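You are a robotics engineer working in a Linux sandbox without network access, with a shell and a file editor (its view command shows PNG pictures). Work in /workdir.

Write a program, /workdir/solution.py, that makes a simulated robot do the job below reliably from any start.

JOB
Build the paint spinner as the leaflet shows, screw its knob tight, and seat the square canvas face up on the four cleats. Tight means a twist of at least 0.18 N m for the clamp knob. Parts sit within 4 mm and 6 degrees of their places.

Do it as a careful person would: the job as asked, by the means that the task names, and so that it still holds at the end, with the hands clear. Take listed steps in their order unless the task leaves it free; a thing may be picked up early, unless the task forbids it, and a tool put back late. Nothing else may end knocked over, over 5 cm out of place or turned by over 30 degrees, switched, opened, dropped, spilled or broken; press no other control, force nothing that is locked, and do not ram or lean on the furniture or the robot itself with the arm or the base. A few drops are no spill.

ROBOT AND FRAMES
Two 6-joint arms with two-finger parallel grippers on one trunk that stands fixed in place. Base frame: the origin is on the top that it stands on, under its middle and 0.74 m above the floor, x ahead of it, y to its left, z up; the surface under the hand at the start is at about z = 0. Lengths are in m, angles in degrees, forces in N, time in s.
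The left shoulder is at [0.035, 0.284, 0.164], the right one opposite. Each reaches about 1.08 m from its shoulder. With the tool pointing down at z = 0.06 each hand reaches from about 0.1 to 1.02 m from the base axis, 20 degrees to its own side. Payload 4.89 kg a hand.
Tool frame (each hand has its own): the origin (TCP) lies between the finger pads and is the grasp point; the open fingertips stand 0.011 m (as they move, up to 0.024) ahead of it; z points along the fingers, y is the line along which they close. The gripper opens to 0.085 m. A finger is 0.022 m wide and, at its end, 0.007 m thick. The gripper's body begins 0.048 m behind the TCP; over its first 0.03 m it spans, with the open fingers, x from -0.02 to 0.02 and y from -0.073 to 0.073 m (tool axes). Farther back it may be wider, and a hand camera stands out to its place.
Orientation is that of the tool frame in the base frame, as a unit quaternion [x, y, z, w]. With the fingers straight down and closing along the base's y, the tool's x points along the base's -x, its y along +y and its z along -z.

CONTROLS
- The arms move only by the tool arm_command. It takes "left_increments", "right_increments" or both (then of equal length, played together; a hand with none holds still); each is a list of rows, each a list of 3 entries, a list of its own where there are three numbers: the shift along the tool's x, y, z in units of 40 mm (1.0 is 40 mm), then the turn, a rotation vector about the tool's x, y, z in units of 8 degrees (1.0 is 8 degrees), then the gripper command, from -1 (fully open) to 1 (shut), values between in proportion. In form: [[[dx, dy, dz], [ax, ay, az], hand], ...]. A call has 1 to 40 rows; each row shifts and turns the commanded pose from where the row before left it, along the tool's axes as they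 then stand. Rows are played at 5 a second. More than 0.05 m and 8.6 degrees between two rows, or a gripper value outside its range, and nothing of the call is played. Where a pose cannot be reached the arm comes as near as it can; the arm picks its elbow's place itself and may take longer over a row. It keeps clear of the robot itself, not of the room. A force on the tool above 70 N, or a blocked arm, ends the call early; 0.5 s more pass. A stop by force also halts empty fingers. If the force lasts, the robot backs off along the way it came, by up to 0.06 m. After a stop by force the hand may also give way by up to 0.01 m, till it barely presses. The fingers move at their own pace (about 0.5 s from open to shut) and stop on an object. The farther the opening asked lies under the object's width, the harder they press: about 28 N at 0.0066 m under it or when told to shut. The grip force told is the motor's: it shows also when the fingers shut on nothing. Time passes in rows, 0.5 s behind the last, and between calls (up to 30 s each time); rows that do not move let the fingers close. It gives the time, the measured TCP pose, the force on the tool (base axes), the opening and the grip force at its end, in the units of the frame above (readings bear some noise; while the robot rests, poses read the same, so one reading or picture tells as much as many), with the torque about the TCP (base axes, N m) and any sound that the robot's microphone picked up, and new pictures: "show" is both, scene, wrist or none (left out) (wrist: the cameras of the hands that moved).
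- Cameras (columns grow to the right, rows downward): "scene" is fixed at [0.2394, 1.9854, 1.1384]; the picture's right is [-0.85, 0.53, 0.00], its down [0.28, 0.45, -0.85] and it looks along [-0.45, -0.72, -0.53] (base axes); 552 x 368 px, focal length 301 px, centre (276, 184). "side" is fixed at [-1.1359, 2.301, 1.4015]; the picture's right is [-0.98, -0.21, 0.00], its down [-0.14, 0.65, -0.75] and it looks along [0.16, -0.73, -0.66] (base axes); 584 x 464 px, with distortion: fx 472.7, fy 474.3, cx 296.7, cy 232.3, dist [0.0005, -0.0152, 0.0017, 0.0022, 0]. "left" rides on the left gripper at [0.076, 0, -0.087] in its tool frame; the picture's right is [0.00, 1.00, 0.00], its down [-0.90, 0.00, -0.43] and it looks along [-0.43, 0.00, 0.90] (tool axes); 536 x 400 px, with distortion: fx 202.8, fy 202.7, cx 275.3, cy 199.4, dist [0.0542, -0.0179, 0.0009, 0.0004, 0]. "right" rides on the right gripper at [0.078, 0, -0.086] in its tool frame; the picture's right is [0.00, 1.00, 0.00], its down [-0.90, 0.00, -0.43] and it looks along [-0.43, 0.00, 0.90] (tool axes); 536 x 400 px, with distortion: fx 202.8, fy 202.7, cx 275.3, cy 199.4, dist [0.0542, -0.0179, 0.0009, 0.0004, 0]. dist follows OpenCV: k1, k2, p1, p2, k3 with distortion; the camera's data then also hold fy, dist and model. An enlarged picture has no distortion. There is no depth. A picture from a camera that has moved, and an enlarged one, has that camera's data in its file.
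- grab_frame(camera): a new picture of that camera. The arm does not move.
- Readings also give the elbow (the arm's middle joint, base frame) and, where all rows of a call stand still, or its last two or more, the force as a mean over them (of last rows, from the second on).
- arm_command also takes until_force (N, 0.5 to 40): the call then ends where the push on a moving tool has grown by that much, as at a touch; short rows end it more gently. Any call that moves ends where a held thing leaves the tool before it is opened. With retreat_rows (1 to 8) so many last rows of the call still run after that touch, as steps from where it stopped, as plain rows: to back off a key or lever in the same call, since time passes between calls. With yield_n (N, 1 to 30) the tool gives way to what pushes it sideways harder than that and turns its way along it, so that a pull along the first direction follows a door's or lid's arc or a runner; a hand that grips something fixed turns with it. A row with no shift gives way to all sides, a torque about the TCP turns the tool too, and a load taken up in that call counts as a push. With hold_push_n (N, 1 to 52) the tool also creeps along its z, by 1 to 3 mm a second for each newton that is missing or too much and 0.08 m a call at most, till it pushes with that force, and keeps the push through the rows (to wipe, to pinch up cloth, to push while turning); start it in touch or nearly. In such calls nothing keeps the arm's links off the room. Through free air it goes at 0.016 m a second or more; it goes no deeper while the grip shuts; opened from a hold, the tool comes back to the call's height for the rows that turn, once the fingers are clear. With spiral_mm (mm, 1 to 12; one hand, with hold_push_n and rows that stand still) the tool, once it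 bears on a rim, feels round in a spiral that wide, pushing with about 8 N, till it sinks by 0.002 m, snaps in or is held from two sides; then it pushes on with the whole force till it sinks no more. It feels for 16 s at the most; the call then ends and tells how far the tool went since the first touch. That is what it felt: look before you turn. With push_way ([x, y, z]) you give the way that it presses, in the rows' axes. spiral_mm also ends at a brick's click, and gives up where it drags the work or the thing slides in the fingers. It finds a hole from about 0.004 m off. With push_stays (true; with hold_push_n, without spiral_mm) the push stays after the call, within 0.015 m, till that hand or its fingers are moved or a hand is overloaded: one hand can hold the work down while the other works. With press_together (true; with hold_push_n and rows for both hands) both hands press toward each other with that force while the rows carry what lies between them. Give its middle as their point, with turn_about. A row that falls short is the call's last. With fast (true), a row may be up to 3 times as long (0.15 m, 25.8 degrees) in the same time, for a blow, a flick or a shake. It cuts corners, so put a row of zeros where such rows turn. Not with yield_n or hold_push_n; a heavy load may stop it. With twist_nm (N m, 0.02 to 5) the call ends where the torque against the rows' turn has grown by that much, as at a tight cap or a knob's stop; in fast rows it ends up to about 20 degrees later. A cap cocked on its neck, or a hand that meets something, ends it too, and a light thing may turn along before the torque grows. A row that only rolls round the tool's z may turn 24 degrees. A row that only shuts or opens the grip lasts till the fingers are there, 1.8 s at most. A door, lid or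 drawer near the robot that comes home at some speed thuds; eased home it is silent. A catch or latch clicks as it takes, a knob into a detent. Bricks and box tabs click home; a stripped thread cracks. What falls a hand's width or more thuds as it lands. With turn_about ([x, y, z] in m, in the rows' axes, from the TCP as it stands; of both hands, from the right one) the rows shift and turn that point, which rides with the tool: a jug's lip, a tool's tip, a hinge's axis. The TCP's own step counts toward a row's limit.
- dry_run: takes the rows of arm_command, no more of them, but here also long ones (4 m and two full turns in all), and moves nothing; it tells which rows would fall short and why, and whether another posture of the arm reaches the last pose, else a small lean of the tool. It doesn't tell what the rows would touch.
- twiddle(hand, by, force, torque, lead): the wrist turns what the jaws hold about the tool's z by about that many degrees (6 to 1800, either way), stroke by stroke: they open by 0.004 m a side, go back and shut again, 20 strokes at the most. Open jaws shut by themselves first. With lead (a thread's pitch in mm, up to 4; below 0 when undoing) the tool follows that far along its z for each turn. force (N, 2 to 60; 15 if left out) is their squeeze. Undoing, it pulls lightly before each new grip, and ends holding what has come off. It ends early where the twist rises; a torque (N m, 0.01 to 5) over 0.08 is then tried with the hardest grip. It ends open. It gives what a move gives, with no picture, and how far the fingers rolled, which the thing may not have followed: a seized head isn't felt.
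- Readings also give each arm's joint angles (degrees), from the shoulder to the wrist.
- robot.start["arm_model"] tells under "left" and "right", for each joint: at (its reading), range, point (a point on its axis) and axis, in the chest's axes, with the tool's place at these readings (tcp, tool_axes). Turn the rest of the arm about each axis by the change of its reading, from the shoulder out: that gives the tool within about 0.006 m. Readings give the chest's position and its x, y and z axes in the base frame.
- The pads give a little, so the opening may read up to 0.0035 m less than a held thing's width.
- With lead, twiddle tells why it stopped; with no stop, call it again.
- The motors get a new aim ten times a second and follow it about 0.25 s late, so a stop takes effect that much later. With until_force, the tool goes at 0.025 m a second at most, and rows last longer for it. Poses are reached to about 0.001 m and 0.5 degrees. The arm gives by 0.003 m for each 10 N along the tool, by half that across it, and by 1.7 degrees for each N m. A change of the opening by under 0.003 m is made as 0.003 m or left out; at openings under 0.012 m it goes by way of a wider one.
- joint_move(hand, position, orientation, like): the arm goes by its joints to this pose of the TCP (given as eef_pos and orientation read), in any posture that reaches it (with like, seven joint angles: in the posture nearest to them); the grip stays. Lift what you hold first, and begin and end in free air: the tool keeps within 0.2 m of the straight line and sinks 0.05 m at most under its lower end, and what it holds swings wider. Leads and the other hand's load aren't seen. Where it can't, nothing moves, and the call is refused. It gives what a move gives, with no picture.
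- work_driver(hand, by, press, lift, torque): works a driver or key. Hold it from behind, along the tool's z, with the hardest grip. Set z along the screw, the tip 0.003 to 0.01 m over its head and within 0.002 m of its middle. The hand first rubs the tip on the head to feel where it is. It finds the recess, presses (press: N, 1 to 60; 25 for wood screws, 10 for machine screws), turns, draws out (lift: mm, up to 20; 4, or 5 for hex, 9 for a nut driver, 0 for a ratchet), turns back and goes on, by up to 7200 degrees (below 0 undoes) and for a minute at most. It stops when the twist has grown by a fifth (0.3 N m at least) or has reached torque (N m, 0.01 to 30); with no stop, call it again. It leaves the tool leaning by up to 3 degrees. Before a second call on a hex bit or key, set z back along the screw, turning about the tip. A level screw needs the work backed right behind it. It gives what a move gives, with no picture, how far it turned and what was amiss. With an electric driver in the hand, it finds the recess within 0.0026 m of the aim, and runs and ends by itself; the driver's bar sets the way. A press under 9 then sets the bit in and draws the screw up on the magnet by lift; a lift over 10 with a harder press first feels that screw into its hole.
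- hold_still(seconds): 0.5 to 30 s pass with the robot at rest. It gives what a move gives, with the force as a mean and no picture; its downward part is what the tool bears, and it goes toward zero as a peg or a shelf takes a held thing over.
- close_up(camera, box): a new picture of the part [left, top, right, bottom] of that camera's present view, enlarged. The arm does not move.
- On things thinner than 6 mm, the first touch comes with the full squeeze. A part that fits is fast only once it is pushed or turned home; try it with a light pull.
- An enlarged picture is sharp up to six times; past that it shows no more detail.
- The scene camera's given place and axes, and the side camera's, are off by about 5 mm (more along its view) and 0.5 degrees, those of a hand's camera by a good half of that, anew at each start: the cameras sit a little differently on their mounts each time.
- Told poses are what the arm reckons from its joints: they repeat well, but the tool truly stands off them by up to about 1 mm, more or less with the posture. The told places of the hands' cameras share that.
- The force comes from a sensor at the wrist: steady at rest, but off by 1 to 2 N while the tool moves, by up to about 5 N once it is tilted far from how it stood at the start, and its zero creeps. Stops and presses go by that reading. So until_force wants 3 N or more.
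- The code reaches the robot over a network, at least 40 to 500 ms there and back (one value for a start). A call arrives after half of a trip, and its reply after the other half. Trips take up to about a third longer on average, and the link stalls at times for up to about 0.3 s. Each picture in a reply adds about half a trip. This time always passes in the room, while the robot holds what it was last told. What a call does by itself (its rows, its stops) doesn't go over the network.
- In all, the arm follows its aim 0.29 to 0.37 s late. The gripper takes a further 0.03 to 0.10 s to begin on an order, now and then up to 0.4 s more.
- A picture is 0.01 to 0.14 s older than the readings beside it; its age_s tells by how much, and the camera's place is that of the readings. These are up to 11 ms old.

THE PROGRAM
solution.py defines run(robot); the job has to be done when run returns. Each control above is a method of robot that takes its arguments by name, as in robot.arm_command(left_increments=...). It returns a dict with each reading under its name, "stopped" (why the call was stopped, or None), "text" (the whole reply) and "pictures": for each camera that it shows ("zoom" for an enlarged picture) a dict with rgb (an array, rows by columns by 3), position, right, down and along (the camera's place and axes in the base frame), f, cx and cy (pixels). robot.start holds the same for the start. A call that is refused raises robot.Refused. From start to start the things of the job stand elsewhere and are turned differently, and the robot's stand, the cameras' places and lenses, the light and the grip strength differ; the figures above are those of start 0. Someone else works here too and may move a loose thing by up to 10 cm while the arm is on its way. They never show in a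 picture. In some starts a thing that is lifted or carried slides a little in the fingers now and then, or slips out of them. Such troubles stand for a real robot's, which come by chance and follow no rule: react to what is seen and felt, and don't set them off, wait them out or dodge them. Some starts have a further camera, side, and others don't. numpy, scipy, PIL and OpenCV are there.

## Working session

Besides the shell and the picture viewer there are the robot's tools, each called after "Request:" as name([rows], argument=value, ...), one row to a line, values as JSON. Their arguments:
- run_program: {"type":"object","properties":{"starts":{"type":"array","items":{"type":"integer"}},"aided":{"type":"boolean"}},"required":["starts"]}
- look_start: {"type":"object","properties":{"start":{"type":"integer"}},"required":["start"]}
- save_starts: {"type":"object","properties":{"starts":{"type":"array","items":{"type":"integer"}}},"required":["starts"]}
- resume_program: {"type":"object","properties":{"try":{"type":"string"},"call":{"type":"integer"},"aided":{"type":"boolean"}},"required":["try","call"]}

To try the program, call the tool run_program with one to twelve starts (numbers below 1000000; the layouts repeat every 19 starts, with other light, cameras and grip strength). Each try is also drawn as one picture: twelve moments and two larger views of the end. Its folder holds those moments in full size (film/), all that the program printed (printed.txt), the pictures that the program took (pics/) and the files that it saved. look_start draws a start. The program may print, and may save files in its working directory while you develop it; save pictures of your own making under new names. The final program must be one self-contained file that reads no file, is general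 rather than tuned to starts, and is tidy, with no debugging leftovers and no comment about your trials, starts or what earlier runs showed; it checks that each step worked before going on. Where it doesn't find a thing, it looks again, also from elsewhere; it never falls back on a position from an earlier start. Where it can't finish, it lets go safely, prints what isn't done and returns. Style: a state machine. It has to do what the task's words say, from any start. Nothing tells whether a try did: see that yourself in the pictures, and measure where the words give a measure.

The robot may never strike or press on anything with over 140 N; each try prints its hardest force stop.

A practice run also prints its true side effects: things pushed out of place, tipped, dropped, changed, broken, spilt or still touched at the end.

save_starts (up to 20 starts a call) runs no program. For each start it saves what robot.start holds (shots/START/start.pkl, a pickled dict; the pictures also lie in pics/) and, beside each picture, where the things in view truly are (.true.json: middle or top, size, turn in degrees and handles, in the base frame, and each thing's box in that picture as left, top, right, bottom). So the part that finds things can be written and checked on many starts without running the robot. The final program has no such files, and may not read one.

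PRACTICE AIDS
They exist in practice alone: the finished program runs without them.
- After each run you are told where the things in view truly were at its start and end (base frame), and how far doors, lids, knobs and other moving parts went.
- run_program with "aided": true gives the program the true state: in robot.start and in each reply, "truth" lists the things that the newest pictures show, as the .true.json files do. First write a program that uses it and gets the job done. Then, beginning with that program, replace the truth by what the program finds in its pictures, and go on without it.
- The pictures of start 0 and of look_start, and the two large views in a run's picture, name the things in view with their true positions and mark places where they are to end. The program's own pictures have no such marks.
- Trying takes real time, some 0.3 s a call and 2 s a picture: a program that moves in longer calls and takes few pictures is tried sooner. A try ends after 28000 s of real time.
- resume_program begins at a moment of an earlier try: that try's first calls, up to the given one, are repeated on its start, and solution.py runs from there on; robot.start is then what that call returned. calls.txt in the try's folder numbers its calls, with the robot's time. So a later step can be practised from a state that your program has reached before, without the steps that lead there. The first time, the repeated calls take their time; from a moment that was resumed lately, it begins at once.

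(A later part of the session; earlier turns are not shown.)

```bash
cd /workdir && cat src/a_head.py src/b_arm.py
```

```text
"""Builds the paint spinner of the leaflet, tightens its knob and seats the canvas on the cleats.

Poses are 4 x 4 matrices in the base frame, lengths are in metres, angles in degrees.  A part's own
frame has its origin in the middle of its underside and z pointing up, as it sits in the spinner.
"""
import collections
import contextlib
import enum
import functools
import itertools
from typing import NamedTuple

import cv2
import numpy as np
from scipy.optimize import least_squares
from scipy.spatial import ConvexHull
from scipy.spatial.distance import cdist
from scipy.spatial.transform import Rotation

MM = 0.001
UP = np.array([0.0, 0.0, 1.0])


class Trouble(Exception):
    """A step did not work out."""


class Balked(Trouble):
    """The robot would not make a move, or not all of it."""


# ---------------------------------------------------------------------------------------- geometry

def first(items):
    return items[0]


def unit(v):
    v = np.asarray(v, float)
    return v / np.maximum(np.linalg.norm(v, axis=-1, keepdims=True), 1e-12)


def norm(v):
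    return float(np.linalg.norm(v))


def pose(position=(0, 0, 0), rotation=np.eye(3)):
    result = np.eye(4)
    result[:3, :3], result[:3, 3] = rotation, position
    return result


def inverse(t):
    return pose(-t[:3, :3].T @ t[:3, 3], t[:3, :3].T)


def apply(t, points):
    return np.asarray(points, float) @ t[:3, :3].T + t[:3, 3]


def shifted(t, by):
    return pose(t[:3, 3] + by, t[:3, :3])


def turn(vector):
    """The rotation matrix of a rotation vector given in degrees."""
    return cv2.Rodrigues(np.radians(np.asarray(vector, float)))[0]


def turn_vector(rotation):
    return Rotation.from_matrix(rotation).as_rotvec(degrees=True)


def heading(azimuth):
    return np.array([np.cos(np.radians(azimuth)), np.sin(np.radians(azimuth)), 0.0])


def azimuth_of(v):
    return float(np.degrees(np.arctan2(v[1], v[0])))


def angle_between(a, b):
    return float(np.degrees(np.arccos(np.clip(unit(a) @ unit(b), -1, 1))))


def swing(a, b):
    """The shortest rotation that takes direction a to direction b."""
    axis = np.cross(a, b)
    return turn(unit(axis if norm(axis) > 1e-9 else (1, 0, 0)) * angle_between(a, b))


def is_near(a, b, distance, angle):
    change = inverse(a) @ b
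    return norm(change[:3, 3]) < distance and norm(turn_vector(change[:3, :3])) < angle


def divide(waypoints, step):
    """The poses that lead straight from waypoint to waypoint, in steps of this length and 8 degrees at most."""
    poses = []
    for last, goal in zip(waypoints, waypoints[1:]):
        shift, spin = goal[:3, 3] - last[:3, 3], turn_vector(last[:3, :3].T @ goal[:3, :3])
        count = max(1, int(np.ceil(max(norm(shift) / step, norm(spin) / 8) - 1e-6)))
        poses += [pose(last[:3, 3] + shift * k, last[:3, :3] @ turn(spin * k)) for k in np.arange(1, count + 1) / count]
    return poses


def wrap(angle, period=360.0):
    return (angle + period / 2) % period - period / 2


def upright(position, yaw=0.0):
    return pose(position, turn((0, 0, yaw)))


def quarter_turns(t):
    return [t @ upright((0, 0, 0), yaw) for yaw in range(0, 360, 90)]


def tilt_of(t):
    return angle_between(t[:3, 2], UP)


def is_face_up(t):
    return tilt_of(t) < 55


def is_face_down(t):
    return tilt_of(t) > 125


def yaw_of(t):
    return azimuth_of(t[:3, 0])


def tool_down(yaw=0.0, pitch=0.0):
    """Fingers down, the camera looking toward `yaw`; `pitch` swings the fingertips that way too."""
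    return turn((0, 0, yaw)) @ turn((0, -pitch, 0)) @ np.diag([-1.0, 1.0, -1.0])


# -------------------------------------------------------------------------------------------- arms

FULL_OPENING = 0.085
JOINTS = (0, 1, 3, 4, 5, 6)         # of the seven that are told, the third does not move


def fingertip_reach(opening):
    """How far the fingertips stand ahead of the TCP; they swing forward as they close."""
    return float(np.interp(opening, (0, 0.015, 0.03, 0.045, 0.06, 0.072, 0.085),
                           (0.024, 0.0243, 0.0237, 0.022, 0.0192, 0.016, 0.0112)))


class Kinematics:
    """Closed-form model of one six-joint arm, with its lengths taken from the robot's arm model."""

    def __init__(self, model, chest):
        points, axes = np.array(model["point"]) + chest, np.array(model["axis"])
        across = axes[1]
        self.side = -np.sign(axes[0][2])
        self.base = points[0]
        self.upper = norm(np.cross(points[3] - points[1], across))
        self.fore = norm(np.cross(points[4] - points[3], across))
        self.offset = abs((points[5] - points[0]) @ across)
        self.wrist = abs((points[6] - points[5]) @ axes[5])
        self.hand = abs((np.array(model["tcp"]) + chest - points[5]) @ axes[6])
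        self.limits = np.array(model["range"])[list(JOINTS)]

    def _plane(self, swivel):
        ahead = heading(-self.side * swivel)
        return ahead, self.side * np.array([ahead[1], -ahead[0], 0.0])

    def _chain(self, q):
        ahead, inward = self._plane(q[0])
        lift, bend, pitch, roll = np.radians([q[1], q[1] + q[2], q[1] + q[2] - q[3], q[4]])
        elbow = self.base + self.upper * (np.cos(lift) * UP + np.sin(lift) * ahead)
        wrist = elbow + self.fore * (np.cos(bend) * UP + np.sin(bend) * ahead)
        link = np.cos(pitch) * ahead - np.sin(pitch) * UP
        along = np.cos(roll) * inward - np.sin(roll) * (np.cos(pitch) * UP + np.sin(pitch) * ahead)
        return inward, elbow, wrist, link, along

    def forward(self, q):
        inward, _, wrist, link, along = self._chain(q)
        x = turn(-self.side * q[5] * along) @ -link
        position = wrist + self.offset * inward + self.wrist * link + self.hand * along
        return pose(position, np.column_stack([x, np.cross(along, x), along]))

    def solve(self, tool, branch=1, margin=4.0):
        """Joint angles with the elbow up and the fifth joint of the sign `branch`, or None."""
        along = tool[:3, 2]
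        centre = tool[:3, 3] - self.hand * along - self.base
        radius = norm(centre[:2])
        if radius < self.offset + 0.03:
            return None
        swivel = wrap(-self.side * azimuth_of(centre) - np.degrees(np.arcsin(self.offset / radius)))
        ahead, inward = self._plane(swivel)
        pitch = np.arctan2(-branch * along @ ahead, -branch * along[2])
        link = np.cos(pitch) * ahead - np.sin(pitch) * UP
        wrist = centre - self.wrist * link
        out, up = wrist @ ahead, wrist[2]
        cosine = (out ** 2 + up ** 2 - self.upper ** 2 - self.fore ** 2) / (2 * self.upper * self.fore)
        if abs(cosine) > 0.985:
            return None
        bend = np.arccos(cosine)
        lift = np.arctan2(out, up) - np.arctan2(self.fore * np.sin(bend), self.upper + self.fore * cosine)
        roll = branch * np.arccos(np.clip(along @ inward, -1, 1))
        last = -self.side * np.arctan2(link @ tool[:3, 1], -link @ tool[:3, 0])
        q = np.r_[swivel, np.degrees([lift, bend, lift + bend - pitch, roll, last])]
        q[3] = self.limits[3, 0] + (q[3] - self.limits[3, 0]) % 360
        within = np.all(q > self.limits[:, 0] + margin) and np.all(q < self.limits[:, 1] - margin)
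        return q if within else None

    def spheres(self, q):
        """The links as rows of (x, y, z, radius): those up to the elbow, and those beyond it."""
        inward, elbow, wrist, link, along = self._chain(q)
        second = wrist + self.offset * inward
        third = second + self.wrist * link

        def rods(*ends):
            return np.vstack([np.c_[np.linspace(a, b, n), np.full(n, r)] for a, b, n, r in ends])

        inner = rods((self.base * (1, 1, 0), self.base + 0.02 * UP, 5, 0.068),
                     (self.base, self.base + 0.16 * inward, 5, 0.064),
                     (self.base + 0.138 * inward, elbow + 0.138 * inward, 11, 0.054),
                     (elbow, elbow + 0.16 * inward, 4, 0.064))
        outer = rods((elbow, wrist, 11, 0.045), (wrist - 0.02 * inward, second, 5, 0.043),
                     (second - 0.025 * link, third, 4, 0.043), (third - 0.025 * along, third + 0.14 * along, 6, 0.043))
        return inner, outer


class Arm:
    """One arm: its readings, the pose that it was last told, and its basic moves."""

    def __init__(self, rig, name):
        self.rig, self.name = rig, name
        start = rig.robot.start
        self.model = Kinematics(start["arm_model"][name], np.array(start["chest position"]))
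        self.aim = self.tool
        self.opening = self.width
        self.load = None            # the part in the fingers
        self.grip = None            # its pose in the tool frame
        self.camera = Camera(self, start["pictures"][name])

    def _reading(self, key):
        return self.rig.readings[f"{self.name}_{key}"]

    @property
    def tool(self):
        return pose(self._reading("eef_pos"), Rotation.from_quat(self._reading("orientation")).as_matrix())

    @property
    def joints(self):
        return np.array(self._reading("joint angles"))[list(JOINTS)]

    @property
    def branch(self):
        return 1 if self.joints[4] >= 0 else -1

    @property
    def force(self):
        return np.array(self.rig.readings.get(f"{self.name}_mean force", self._reading("contact_force")))

    @property
    def width(self):
        return self._reading("width")

    @property
    def other(self):
        return next(arm for arm in self.rig.arms if arm is not self)

    def rows(self, poses):
        jaws = float(np.clip(1 - 2 * self.opening / FULL_OPENING, -1, 1))
        steps = [inverse(a) @ b for a, b in zip([self.aim] + poses, poses)]
        return [[(s[:3, 3] / 0.04).tolist(), (turn_vector(s[:3, :3]) / 8).tolist(), jaws] for s in steps]

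    def move(self, *waypoints, step=0.03, **options):
        """Goes straight from waypoint to waypoint; tells whether something stopped the tool."""
        return self.rig.play({self: divide([self.aim, *waypoints], step)}, **options)

    def glide(self, *waypoints, step=0.03):
        """A move through free air, which nothing should stop."""
        if self.move(*waypoints, step=step):
            raise Trouble(f"the {self.name} arm was stopped on its way")
        self._rein_in(0.001, 0.5)

    def _rein_in(self, slack, angle_slack):
        """Keeps the reckoned aim within the given slack of where the tool is read to be."""
        shift = self.tool[:3, 3] - self.aim[:3, 3]
        spin = turn_vector(self.tool[:3, :3] @ self.aim[:3, :3].T)
        shift, spin = shift * (np.abs(shift) > slack), spin * (np.abs(spin) > angle_slack)
        shift, spin = shift - 0.3 * slack * np.sign(shift), spin - 0.3 * angle_slack * np.sign(spin)
        self.aim = pose(self.aim[:3, 3] + shift, turn(spin) @ self.aim[:3, :3])
        return bool(shift.any() or spin.any())

    def settle(self, goal, step=0.015):
        """Goes to a pose in free air as exactly as the arm's steps allow."""
        for _ in range(3):
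            if self.move(goal, goal, goal, step=step):
                raise Trouble(f"the {self.name} arm was stopped on its way")
            if not self._rein_in(0.00065, 0.4):
                break

    def swing_to(self, tool, joints):
        """Goes by the joints, as it must where the wrist passes through its straight posture."""
        reply = self.rig.call("joint_move", hand=self.name, position=tool[:3, 3].tolist(),
                              orientation=Rotation.from_matrix(tool[:3, :3]).as_quat().tolist(),
                              like=np.insert(joints, 2, 0.0).tolist())
        self.aim = self.tool
        self.check_load()
        if reply["stopped"]:
            raise Trouble(f"the {self.name} arm was stopped on its way")
        if self.branch * joints[4] < 0:
            raise Trouble(f"the {self.name} wrist came out the other way round")

    def jaws(self, opening):
        self.opening = opening
        self.move(self.aim)

    def feel(self, goal):
        """Takes one small step and gives the force that bears on the tool once it rests."""
        self.move(*[goal] * 5)
        return self.force

    @contextlib.contextmanager
    def as_if_holding(self, part, grip):
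        self.load, self.grip = part, grip
        try:
            yield
        finally:
            self.load = None

    def check_load(self):
        if self.load is not None and self.width < 0.004:
            raise Trouble(f"the {self.load.name} slipped out of the fingers")


class Rig:
    """The robot with its newest readings."""

    def __init__(self, robot):
        self.robot = robot
        self.readings = robot.start
        self.bumped = False         # whether there is a sign that something has been knocked
        self.left, self.right = self.arms = [Arm(self, "left"), Arm(self, "right")]

    def call(self, control, **arguments):
        try:
            reply = getattr(self.robot, control)(**arguments)
        except self.robot.Refused as refusal:
            raise Balked(f"{control} was refused: {refusal}") from None
        if "left_eef_pos" in reply:
            self.readings = reply
            self.bumped |= "leant on" in reply["text"] or "thud" in reply["text"]
            self.bumped |= bool(reply["stopped"]) and not {"until_force", "torque"} & arguments.keys()
            for arm in self.arms:
                if arm.load:
                    arm.load.pose = arm.tool @ arm.grip
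        return reply

    def play(self, paths, **options):
        """Moves each arm through its poses, both in step; tells whether something stopped them."""
        for start in range(0, max(map(len, paths.values())), 40):
            chunks = {arm: path[start:start + 40] for arm, path in paths.items()}
            rows = {f"{arm.name}_increments": arm.rows(chunk) for arm, chunk in chunks.items()}
            reply = self.call("arm_command", **rows, **options)
            short = "out of reach" in reply["text"]
            for arm, chunk in chunks.items():
                arm.aim = arm.tool if reply["stopped"] or short or "yield_n" in options else chunk[-1]
                arm.check_load()
            if short:
                raise Balked("a pose is out of reach")
            if reply["stopped"]:
                return True
        return False


class Pair:
    """Both hands, shut and with their cameras outward, moved like one tool midway between their fingertips."""

    # A hand's tool frame, as seen from its fingertips' inner edge
    HAND = pose(rotation=turn((0, -10, 0))) @ pose((0.011, 0, -fingertip_reach(0)))

    def __init__(self, arms, aim, spread):
        self.sides = dict(zip(arms, np.copysign(1, aim[1, 1]) * np.array([1, -1])))
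        self.rig, self.aim, self.spread = arms[0].rig, aim, spread

    def hands(self, tool, spread):
        return {arm: tool @ upright((0, side * spread / 2, 0), 90 * side) @ self.HAND
                for arm, side in self.sides.items()}

    @property
    def tool(self):
        return shifted(self.aim, np.mean([(arm.tool - arm.aim)[:3, 3] for arm in self.sides], axis=0))

    @property
    def squeeze(self):
        return sum(side * arm.force for arm, side in self.sides.items()) @ self.aim[:3, 1] / 2

    def _play(self, tools, spreads, **options):
        hands = [self.hands(tool, spread) for tool, spread in zip(tools, spreads)]
        try:
            return self.rig.play({arm: [hand[arm] for hand in hands] for arm in self.sides}, **options)
        finally:
            tips = [arm.aim @ inverse(self.HAND) @ upright((0, 0, 0), -90 * side) for arm, side in self.sides.items()]
            across = tips[1][:3, 3] - tips[0][:3, 3]
            self.aim, self.spread = shifted(tips[0], across / 2), norm(across)

    def spread_to(self, spread):
        self._play([self.aim] * 12, np.linspace(self.spread, spread, 12))

    def move(self, *waypoints, step, **options):
        tools = divide([self.aim, *waypoints], step)
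        return self._play(tools, [self.spread] * len(tools), **options)

    def glide(self, *waypoints, step=0.008):
        if self.move(*waypoints, step=step):
            raise Trouble("the arms were stopped on their way")

    def feel(self, goal):
        self.glide(*[goal] * 5)
        return sum(arm.force for arm in self.sides)
```

```bash
cd /workdir && cat src/g_plan.py
```

```text
# ---------------------------------------------------------------------------------------- planning

FAR = 0.03                          # gaps wider than this need not be known
TRAVEL_FLOOR = 0.085                # the hands travel above every loose part
HAND_SPHERES = np.array([(0, side * y, z, r) for side in (-1, 1)
                         for y, z, r in ((30, 0, 30), (38, -40, 38), (33, -80, 42))]
                        + [(82, 0, -98, 26), (50, 0, -118, 22), (-33, 0, -100, 36)]) * MM
PARKS = [np.array([swivel, lift, bend, lift + bend, 90.0, -15.0])
         for swivel in (-25, -50, -75, -105, 10, 45, 80) for lift, bend in ((-22, 80), (-36, 100), (-18, 50))]
HIGHEST_CROSSING = 125              # of the fourth joint as the wrist flips; beyond it joint_move may choose otherwise
FLIP_COST = 2.5
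SIDEWAYS_EXIT = 0.035               # how far the fingers draw back off the canvas before they rise
CLASPS = [pose(CANVAS.middle + (along, 0, 0), tool_down(0, pitch))       # of the pair of hands, in the canvas's frame
          for along, pitch in ((0, 0), (0.025, 0), (0, 25), (0.025, -25))]
CLASP_HOVER = pose(-0.12 * UP)              # from where the pair comes in
CLASP_HEIGHT = 0.165                        # at which it is carried, over the cleats
CLASP_OPEN, CLASP_SHUT = 0.17, 0.143       # the pair's spread; the arms give by what the canvas is wider
OVERLOOKS = ((0.22, 20), (0.28, 20), (0.28, 0), (0.3, 40))       # distance from the spinner, pitch
UNDERLOOKS = ((0.2, 52), (0.2, 64), (0.28, 52), (0.2, 42))       # from here the cleats show under the canvas


class Space:
    """A set of things to keep clear of."""

    def __init__(self, things):
        solids = [(solid, thing.pose) for thing in things for solid in thing.shape.solids]
        self.planes = [solid.planes @ inverse(place) for solid, place in solids]
        corners = [apply(place, solid.corners) for solid, place in solids]
        self.low = np.reshape([points.min(0) for points in corners], (-1, 3))
        self.high = np.reshape([points.max(0) for points in corners], (-1, 3))

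    def gap(self, points, radii=0.0):
        radii = np.broadcast_to(radii, len(points))
        gap, pad = FAR, FAR + radii.max()
        for k in np.flatnonzero(np.all((self.low < points.max(0) + pad) & (self.high > points.min(0) - pad), axis=1)):
            near = np.all((points > self.low[k] - pad) & (points < self.high[k] + pad), axis=1)
            if near.any():
                distances = (points[near] @ self.planes[k][:, :3].T + self.planes[k][:, 3]).max(1)
                gap = min(gap, (distances - radii[near]).min())
        return gap


def sphere_gap(a, b):
    return (cdist(a[:, :3], b[:, :3]) - a[:, 3:] - b[:, 3]).min()


def hand_points(tool, opening):
    return apply(tool, np.vstack([fingers_at(tool, opening).shape.skin, WRIST.skin]))


class Posture:
    """An arm at certain joint angles, as spheres."""

    def __init__(self, arm, q):
        self.arm, self.q, self.tool = arm, q, arm.model.forward(q)
        self.branch = 1 if q[4] >= 0 else -1
        self.inner, self.outer = arm.model.spheres(q)
        self.hand = np.c_[apply(self.tool, HAND_SPHERES[:, :3]), HAND_SPHERES[:, 3]]
        self.spheres = np.vstack([self.inner, self.outer, self.hand])

    @staticmethod
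    def at(arm, tool, branch=1):
        """The posture for a pose of the tool, or None if there is none that steers well."""
        q = arm.model.solve(tool, branch)
        return Posture(arm, q) if q is not None and 11 < abs(q[4]) < 165 else None

    @staticmethod
    def of(arm):
        return Posture.at(arm, arm.aim, arm.branch) or Posture(arm, arm.joints)

    def shifted(self, by):
        return Posture.at(self.arm, shifted(self.tool, by), self.branch)

    def room(self, space):
        """How far the links keep clear of the space, and the arm of itself."""
        links = np.vstack([self.inner[10:], self.outer])
        return min(sphere_gap(np.vstack([self.outer[9:], self.hand]), self.inner[:21]) - 0.018,
                   sphere_gap(np.vstack([self.outer[-4:], self.hand]), self.outer[:9]),
                   space.gap(links[:, :3], links[:, 3]))

    @property
    def base_slack(self):
        """By how much the hand is farther from both arms' bases than the robot insists on."""
        return min(sphere_gap(self.hand, self.inner[:5] * (1, side, 1, 1)) for side in (1, -1)) - 0.035

    def lifted(self, height):
        """The tool's pose so much higher, and drawn away from an arm's base if it is too near one."""
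        base = self.arm.model.base * (1, self.arm.model.side * np.sign(self.tool[1, 3]), 1)
        away = heading(azimuth_of(self.tool[:3, 3] - base))
        return shifted(self.tool, height * (UP + 1.5 * away * (self.base_slack < 0)))

    def is_clear(self, space):
        return self.room(space) > 0.012

    def slack_to(self, other):
        """By how much the arms are farther apart than the robot insists on; a wrist must shun an elbow most."""
        wrists = min(sphere_gap(a.outer[-6:], b.inner[-8:]) for a, b in ((self, other), (other, self)))
        return min(sphere_gap(self.spheres, other.spheres) - 0.021, wrists - 0.045)

    def meets(self, other):
        return self.slack_to(other) < 0.003

    @property
    def eye(self):
        return apply(self.tool, self.arm.camera.mount[:3, 3])

    def sight(self, point, radius):
        """Spheres that fill the camera's view of so much around a point."""
        return np.c_[np.linspace(self.eye, point, 8), np.linspace(0, radius, 8)]

    def steps_to(self, other):
        return max(np.abs(other.q - self.q).max() / 6, norm(other.tool[:3, 3] - self.tool[:3, 3]) / 0.028)

    @property
    def strain(self):
        """How awkward it is: near a joint's limit, folded up, stretched out, singular or across."""
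        bend, wrist, roll = self.q[2], abs(self.q[4]), abs(self.q[5])
        return (max(bend - 143, 0) / 10 + max(55 - bend, 0) / 25 + max(30 - wrist, wrist - 150, 0) / 8
                + max(roll - 140, 0) / 20 + roll / 600 + 3 * max(-self.arm.model.side * self.tool[1, 3] - 0.1, 0))


class Router:
    """Finds the way of an arm, with what it holds, from one pose in free air to another."""

    chance = np.random.default_rng(0)

    def __init__(self, scene, arm):
        self.arm = arm
        self.balks = [balk for balk in scene.balks if balk[0].arm is arm]
        self.space = Space(scene.obstacles(arm.load))
        self.load = apply(arm.grip, arm.load.shape.skin) if arm.load else np.zeros((1, 3))

    def body(self, tool):
        return np.vstack([hand_points(tool, self.arm.width), apply(tool, self.load)])

    def load_spheres(self, posture):
        return np.insert(apply(posture.tool, self.load[::3]), 3, 0.03, axis=1)

    def steps_from_balks(self, posture, other):
        return min((max(posture.steps_to(own), other.steps_to(others)) for own, others in self.balks), default=np.inf)

    def slacks(self, posture, other):
        """By how much each gap is wider than a travelling arm needs; the first two are to the robot."""
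        yield posture.slack_to(other)
        yield sphere_gap(self.load_spheres(posture), np.vstack([other.spheres, posture.inner, posture.outer[:16]]))
        yield posture.base_slack
        yield 0.03 * min(self.steps_from_balks(posture, other) - 4, 1)
        yield 0.003 * max(abs(posture.q[4]) - 17, HIGHEST_CROSSING - posture.q[3])
        yield posture.room(self.space) - 0.01
        body = self.body(posture.tool)
        yield body[:, 2].min() - TRAVEL_FLOOR
        yield self.space.gap(body) - 0.018

    def has_room(self, posture, other):
        slack = min(itertools.islice(self.slacks(posture, other), 2))
        return slack > 0.002 and self.steps_from_balks(posture, other) > 1

    def viewpoint(self, tool):
        """The posture for a place to look from, if there is room for it."""
        posture = Posture.at(self.arm, tool)
        return posture if posture and posture.is_clear(self.space) and self.space.gap(self.body(tool)) > 0.015 else None

    def stops(self, start, goal):
        """Postures by way of which the arm might go: over both ends, and scattered between them."""
        for end, height in itertools.product((start, goal), (0.03, 0.06, 0.1, 0.15, 0.22)):
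            yield end.shifted(height * UP)
            yield end.shifted(0.5 * height * UP + self.chance.normal(0, 0.05, 3))
            yield end.shifted(0.2 * height * UP + self.chance.normal(0, 0.03, 3))
        for spread in np.linspace(5, 40, 60):
            q = self.chance.normal(start.q + (goal.q - start.q) * self.chance.uniform(0, 1, 6), spread)
            q[3] = q[1] + q[2] + self.chance.normal(0, spread)
            yield Posture.at(self.arm, shifted(self.arm.model.forward(q), 0.06 * UP), np.sign(q[4]))

    def route(self, start, goal, other):
        """Postures that lead from start to goal past the other arm's posture, or None."""
        ends = [(end, np.fromiter(self.slacks(end, other), float) - MM) for end in (start, goal)]

        def allows(posture):
            """Close to an end the gaps may be as narrow as they are there."""
            least = np.min([slacks + 0.5 * max(np.abs(posture.hand - end.hand)[:, :2].max() - 0.015, 0)
                            for end, slacks in ends], axis=0).clip(max=0)
            return (self.arm.model.solve(posture.tool, posture.branch) is not None
                    and all(slack > bound for slack, bound in zip(self.slacks(posture, other), least)))

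        def leg(a, b):
            angles = np.linspace(a.q, b.q, int(a.steps_to(b)) + 2)
            coarse_to_fine = sorted(range(1, len(angles) - 1), key=lambda k: k % 3)
            if all(allows(Posture(self.arm, angles[k])) for k in coarse_to_fine):
                return [Posture(self.arm, q) for q in angles]
            return None

        direct = leg(start, goal)
        if direct:
            return direct
        ahead = [goal] + [stop for stop in self.stops(start, goal) if stop and allows(stop)]
        ways, way, length = [], [start], 0.0
        while goal in ahead:
            ways += [(length + way[-1].steps_to(stop) + 2, stop, way) for stop in ahead]
            ways.sort(key=lambda option: -option[0] - option[1].steps_to(goal))
            onward = None
            while not onward:
                if not ways:
                    return None
                length, stop, way = ways.pop()
                onward = stop in ahead and leg(way[-1], stop)
            way = way + onward
            ahead.remove(stop)
        return way


class Hold(NamedTuple):
    """A way to hold a part, in millimetres in its frame."""
    width: float
    height: float                   # of the point between the pads
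    lowest: float                   # how low the fingertips may go
    pitches: tuple                  # how far the hand may lean from the part's axis
    cost: float = 0.0
    along: float = 0.0              # where along an arm
    depth: float = 10.0             # how far the fingertips go past the point at most


SHALLOW, STEEP = (0, 10, 20, 30, 40, 50), (0, 10, 20, 30, 40, 50, 60, 75, 90, 105, 120)
ARM_HOLDS = [Hold(22, 6, 1.8, SHALLOW[:3], cost, side * x)
             for side in (-1, 1) for x, cost in ((43, 0), (58, 1), (79, 3))]
HOLDS = {BEARING: [Hold(31, 5, 1.8, SHALLOW + (60,))],
         KNOB: [Hold(35, 10, 2.5, SHALLOW), Hold(35, 10, -6, (40, 50, 60, 75), 2, depth=5)],
         WASHER: [Hold(31, 2, -2, SHALLOW), Hold(31, 3, 1.2, SHALLOW, 2)],
         HUB: [Hold(58, 29, 17, STEEP), Hold(8, 53, 44, STEEP, 1.5)], LOWER_ARM: ARM_HOLDS, UPPER_ARM: ARM_HOLDS,
         CLEAT: [Hold(27, 36.3, 23, STEEP), Hold(27, 36.3, 23, STEEP, 0.8, depth=5), Hold(10, 43, 39.3, SHALLOW, 2.5),
                 Hold(19, 22, 0, STEEP[-2:], 3, depth=4)]}


class Grasp(NamedTuple):
    tool: np.ndarray                # in the part's frame
    width: float
    cost: float
    leeway: float = 0.003           # by how much the fingers may close otherwise than to the width


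def grasp_at(point, closing, fingers, depth, width, cost, aside=0.0):
    """The grasp that has this point between the pads, `depth` behind the fingertips."""
    axes = np.column_stack([np.cross(closing, fingers), closing, fingers])
    return Grasp(pose(point - axes @ (aside, 0, fingertip_reach(width) - depth), axes), width, cost)


def corner_offset(pitch):
    """Leaning fingers hold a low thing so far off their middle, toward their lowest corner."""
    return -np.sign(pitch) * np.interp(abs(pitch), (0, 20, 30, 40), (0, 5, 5.5, 8.5))


def grasps(part):
    """The grasps in which a part keeps its pose as the fingers close."""
    if part.shape is CANVAS and is_face_down(part.pose):
        return [grasp_at(0.065 * bar + 0.005 * UP, side * bar, turn(pitch * bar) @ UP, 0, 0.02, 0)
                for bar in map(heading, range(0, 360, 90)) for side in (-1, 1) for pitch in (-45, -30, 30, 45)]
    if part.shape is CANVAS:
        top = max((heading(a) for a in range(0, 360, 90)), key=lambda way: part.pose[2, :3] @ way)
        return [grasp_at(CANVAS.middle + 0.065 * top + along * np.cross(UP, top), side * UP,
                         turn((0, 0, lean)) @ -top, 0.009, 0.017, abs(lean) / 40 + 30 * abs(along))
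                for lean in range(-45, 46, 15) for side in (-1, 1) for along in (0, -0.015, 0.015)]
    if part.shape is KNOB and is_face_down(part.pose):
        return [grasp_at(0.011 * UP, across, turn(pitch * across) @ UP, 0.002, 0.035, 0, corner_offset(pitch) * MM)
                for across in map(heading, range(0, 360, 15)) for pitch in (-45, 45)]
    level = azimuth_of(np.cross(part.pose[2, :3], UP))
    azimuths = (-90, 90) if part.shape in ARMS else level + np.arange(0, 360, 15)
    found = []
    for hold, azimuth in itertools.product(HOLDS[part.shape], azimuths):
        for pitch in sorted({side * pitch for pitch in hold.pitches for side in (-1, 1)}):
            room, lean = hold.height - hold.lowest, np.radians(abs(pitch))
            aside = corner_offset(pitch) * (room < 10)
            depth = min((room - (11 - abs(aside)) * np.sin(lean)) / max(np.cos(lean), 0.01), hold.depth)
            if depth > 0:
                found.append(grasp_at(np.array([hold.along, 0, hold.height]) * MM, heading(azimuth),
                                      turn(pitch * heading(azimuth)) @ -UP, depth * MM, hold.width * MM,
                                      hold.cost + abs(pitch) / (15 if room < 10 else 60), aside * MM))
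    return found


def pinches(part):
    """Rough grasps from any side, close to the ground, good for moving a part out of a tight spot."""
    azimuths = yaw_of(part.pose) + np.arange(0, 360, 180 if part.shape in ARMS else 20)
    bottom, found = part.corners[:, 2].min(), []
    grounds = {bottom, max(bottom, min(BOARD_SIZE[2], part.middle[2] - 0.006))}     # the board may lie beside it
    for azimuth, pitch, roll, ground in itertools.product(azimuths, range(-45, 46, 15), (0, -12, 12), grounds):
        axes = turn(roll * heading(azimuth)) @ tool_down(azimuth, pitch)
        across = (part.corners - part.middle) @ axes[:, 1]
        grasp = grasp_at(part.middle + axes[:, 1] * (across.max() + across.min()) / 2, axes[:, 1], axes[:, 2], 0,
                         np.ptp(across), abs(roll) / 6 + 50 * np.ptp(across) + 2 * (ground > bottom),
                         corner_offset(pitch) * MM)
        lowest = min(fingers_at(grasp.tool, grasp.width + spare).corners[:, 2].min() for spare in (-0.015, 0.009))
        tool = shifted(grasp.tool, UP * (ground + 0.002 - lowest))
        found.append(grasp._replace(tool=inverse(part.pose) @ tool, leeway=grasp.width - 0.007))
    return [grasp for grasp in found if grasp.width < 0.075]


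def lean_of(tool):
    return angle_between(tool[:3, 2], -UP)


def lean_cost(tool):
    lean = lean_of(tool)
    return lean / 25 + (lean / 45) ** 2


def handiest(goals, tool):
    """Those goals of a part at which the hand, standing so in the part's frame, leans least."""
    steepness = -np.array(goals)[:, 2, :3] @ tool[:3, 2]
    return list(itertools.compress(goals, steepness > steepness.max() - 0.01))


class Reach(NamedTuple):
    """How a hand comes in to a pose: from `hover` straight to `there`, with its fingers so far apart."""
    cost: float
    there: Posture
    hover: Posture
    opening: float


class Planner:
    """Chooses the arm, the grasp and the postures with which to take a part to one of some goals."""

    def __init__(self, scene, part, shunned=()):
        self.scene, self.part, self.shunned = scene, part, shunned
        self.everything = Space(scene.obstacles(part))
        self.fixed = Space([scene.room, scene.board] + [thing for thing in scene.seats if thing is not part])
        self.loose = Space([scene.mast, scene.leaflets] + scene.known(part, *scene.seats))
        self.screens = [scene.mast, scene.leaflets] + scene.known(part, *scene.seats)

    def reach(self, arm, tool, back, openings, branch=1):
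        postures = [Posture.at(arm, shifted(tool, k * back), branch) for k in (0, 1)]
        if not all(posture and posture.is_clear(self.everything) for posture in postures) or postures[1].base_slack < 0:
            return None
        cost = max(p.strain for p in postures) + lean_cost(tool)
        cost += sum(3 for hand, old in self.shunned if hand is arm and is_near(old, tool, 0.04, 25))
        options = []
        for rank, opening in enumerate(openings):
            points = hand_points(tool, opening)
            gap = min(self.loose.gap(points + k * back) for k in (0, 0.3, 0.65, 1))
            if gap > 0.003 and min(self.fixed.gap(points + k * back) for k in (0, 0.5, 1)) > 0.001:
                options.append(Reach(cost + 0.7 * rank + 4 * max(1 - gap / 0.014, 0) ** 2, *postures, opening))
                if gap > 0.009:
                    break
        if not options:
            return None
        above = postures[1].shifted(0.07 * UP) or postures[1]
        for rank, park in enumerate(self.scene.parks[arm.other]):
            slack = min(posture.slack_to(park) for posture in (above, *postures))
            if slack > 0.003:
                best = min(options, key=lambda option: option.cost)
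                return best._replace(cost=best.cost + 0.5 * (rank > 0) + (slack < 0.013))
        return None

    def sees(self, reach, point):
        return not any(screen.hides([point], reach.hover.eye, 0.008)
                       for screen in self.screens if screen.distance([point])[0] > 0.009)

    def pick(self, arm, grasp):
        tool = self.part.pose @ grasp.tool
        if lean_of(tool) > 62 or not Posture.at(arm, tool) or self.fixed.gap(hand_points(tool, grasp.width)) < 0.3 * MM:
            return None
        tip = apply(tool, (0, 0, fingertip_reach(grasp.width)))
        rise = self.part.corners[:, 2].max() - tip[2] + 0.03
        openings = [min(grasp.width + spare, FULL_OPENING) for spare in (0.018, 0.009)]
        for way in [UP] + [-tool[:3, 2]] * (lean_of(tool) > 5):
            reach = self.reach(arm, tool, way * rise / max(way[2], 0.7), openings)
            if reach and abs(way @ tool[:3, 1]) < 0.12:
                return reach._replace(cost=reach.cost + grasp.cost + 5 * (not self.sees(reach, self.part.middle)))
        return None

    def put(self, arm, grip, width, goals, rise, budget=np.inf):
        """The best way to bring the part, held at `grip`, down onto one of the goals."""
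        goals = handiest(goals, inverse(grip))
        tools = [goal @ inverse(grip) for goal in goals]
        level_canvas = self.part.shape is CANVAS and is_face_up(goals[0])
        branches = (1, -1) if level_canvas else (1,)
        options = [(self.skew_cost(goal, tool) + FLIP_COST * (branch < 0 < arm.branch), Posture.at(arm, tool, branch))
                   for goal, tool in zip(goals, tools) for branch in branches if self.skew_cost(goal, tool) < budget]
        best = None
        for extra, posture in sorted((o for o in options if o[1]), key=lambda o: round(o[0] + o[1].strain, 1)):
            if extra + posture.strain + lean_cost(posture.tool) + 0.1 > budget:
                break
            reach = self.reach(arm, posture.tool, rise * UP, [width + 0.01], posture.branch)
            if reach and extra + reach.cost < budget and (not level_canvas or self.watch_posts(reach)):
                budget = extra + reach.cost
                best = reach._replace(cost=budget)
        return best

    def viewpoints(self, point, stances):
        """Postures in which a hand's camera faces the point from these distances and pitches, the best first."""
        found = []
        for arm in self.scene.parks:
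            router = Router(self.scene, arm)
            for (rank, (distance, pitch)), yaw in itertools.product(enumerate(stances), range(0, 360, 20)):
                posture = router.viewpoint(pose(point, tool_down(yaw, pitch)) @ pose((-0.042, 0, -distance)))
                if posture:
                    found.append((0.5 * rank + posture.strain, posture))
        return [posture for _, posture in sorted(found, key=lambda option: option[0])]

    def overlooks(self):
        return self.viewpoints(self.scene.top, OVERLOOKS)

    def beside(self, put):
        """Where the hand that has put the canvas down draws back to, before it rises."""
        tool = put.there.tool @ pose(-SIDEWAYS_EXIT * UP)
        return self.reach(put.there.arm, tool, 0.04 * UP, [put.opening], put.there.branch)

    def watch_posts(self, put):
        """Where the other hand can watch while this one puts the canvas down."""
        away = self.beside(put)
        busy = away and np.vstack([posture.spheres for posture in (put.there, put.hover, away.there, away.hover)])
        return [post for post in self.overlooks if away and post.arm is not put.there.arm
                and sphere_gap(post.sight(self.scene.top, 0.07)[:-2], busy) > 0
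                and sphere_gap(post.spheres, busy) > 0.03]

    def skew_cost(self, goal, tool):
        """A cleat is aimed best with the fingers closing along the cross's arm, which swings aside but cannot slide."""
        askew = abs(wrap(azimuth_of(goal[:3, 3] - self.scene.spinner[:3, 3]) - azimuth_of(tool[:3, 1]), 180))
        return max(askew - 8, 0) / 15 if self.part.shape is CLEAT else 0.0

    def transfer(self, choice, goals, rise, budget):
        """The grasp of this choice and the two reaches that cost least, or None."""
        ends = [(grasp, handiest(goals, grasp.tool)[0] @ grasp.tool) for grasp in choice if goals]
        options = [(grasp.cost + lean_cost(self.part.pose @ grasp.tool) + lean_cost(end), grasp)
                   for grasp, end in ends if lean_of(end) < 92]
        best = None
        for least, grasp in sorted(options, key=lambda option: option[0]):
            if least + 0.4 > budget:
                break
            for arm in self.scene.parks:
                pick = self.pick(arm, grasp)
                put = pick and self.put(arm, inverse(grasp.tool), grasp.width, goals, rise, budget - pick.cost)
                if put:
                    best, budget = (grasp, pick, put), pick.cost + put.cost
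        return best

    def stations(self):
        """Ways for one hand to come over the knob while the other straddles an end of the cross, the best first."""
        spinner, options = self.scene.spinner, []
        over_knob = apply(spinner, (0, 0, 0.092 + fingertip_reach(0.035)))
        for arm in self.scene.parks:
            rolls = [pose(over_knob, tool_down(yaw)) for yaw in range(0, 360, 20)]
            workers = list(filter(None, (self.reach(arm, tool, 0.07 * UP, [0.05]) for tool in rolls)))
            swept = [worker.there.shifted(z * UP) for worker in workers for z in (-0.008, 0.03, 0.07)]
            for azimuth, pitch, lean in itertools.product(range(0, 360, 90), (35, 45, 60), range(-30, 31, 15)):
                end = spinner @ pose(0.107 * heading(azimuth) + 0.072 * UP, turn(azimuth * UP) @ turn((lean, 0, 0)))
                tool = end @ pose(-0.005 * UP, tool_down(180, pitch)) @ pose(-0.023 * UP)
                helper = workers and self.reach(arm.other, tool, -0.05 * tool[:3, 2], [0.045])
                if not helper:
                    continue
                gap = min(sphere_gap(helper.there.spheres, posture.spheres) for posture in swept if posture)
                free = [worker for worker in workers if not helper.hover.meets(worker.hover)]
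                if gap > 0.005 and free:
                    worker = min(free, key=lambda worker: worker.cost)
                    options.append((worker.cost + helper.cost + abs(lean) / 15 + 2 * (gap < 0.02), worker, helper))
        return [option[1:] for option in sorted(options, key=lambda option: option[0])]

    def pair_postures(self, pair, tool, spread):
        """The postures of both arms for this pose of the pair, if there is room for them."""
        postures = [Posture.at(arm, hand) for arm, hand in pair.hands(tool, spread).items()]
        fit = all(posture and posture.is_clear(self.everything)
                  and self.everything.gap(hand_points(posture.tool, 0)) > 0.002 for posture in postures)
        return postures if fit and not postures[0].meets(postures[1]) else None

    def hoists(self, goals):
        """Ways for both hands to carry the canvas face up to one of the goals: the pair, and its waypoints."""
        def has_access(tool):
            way_out = divide([tool, tool, tool @ CLASP_HOVER], 0.04)
            return all(self.pair_postures(pair, place, CLASP_OPEN) for place in way_out)

        def is_free(tool):
            return (self.everything.gap(apply(tool @ inverse(clasp), CANVAS.skin)) > 0.001
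                    and self.pair_postures(pair, tool, CLASP_SHUT))

        away = unit((self.part.middle - self.scene.top) * (1, 1, 0))
        for clasp, start, out in itertools.product(CLASPS, quarter_turns(self.part.pose), (0, 0.06, 0.12)):
            pair = Pair(list(self.scene.parks), start @ clasp, CLASP_OPEN)
            ends = sorted((goal @ clasp for goal in goals), key=lambda end: -end[:3, 1] @ start[:3, 1])
            for end in filter(has_access, ends[:len(ends) // 2]) if has_access(pair.aim) else ():
                lifted = shifted(pair.aim, 0.016 * UP)
                drawn = shifted(lifted, out * away)
                raised, over = (shifted(tool, (CLASP_HEIGHT - tool[2, 3]) * UP) for tool in (drawn, end))
                waypoints = [lifted, drawn, raised, over, shifted(end, 0.014 * UP)]
                if all(map(is_free, divide(waypoints, 0.02))):
                    yield pair, waypoints + [end]
                    break
```

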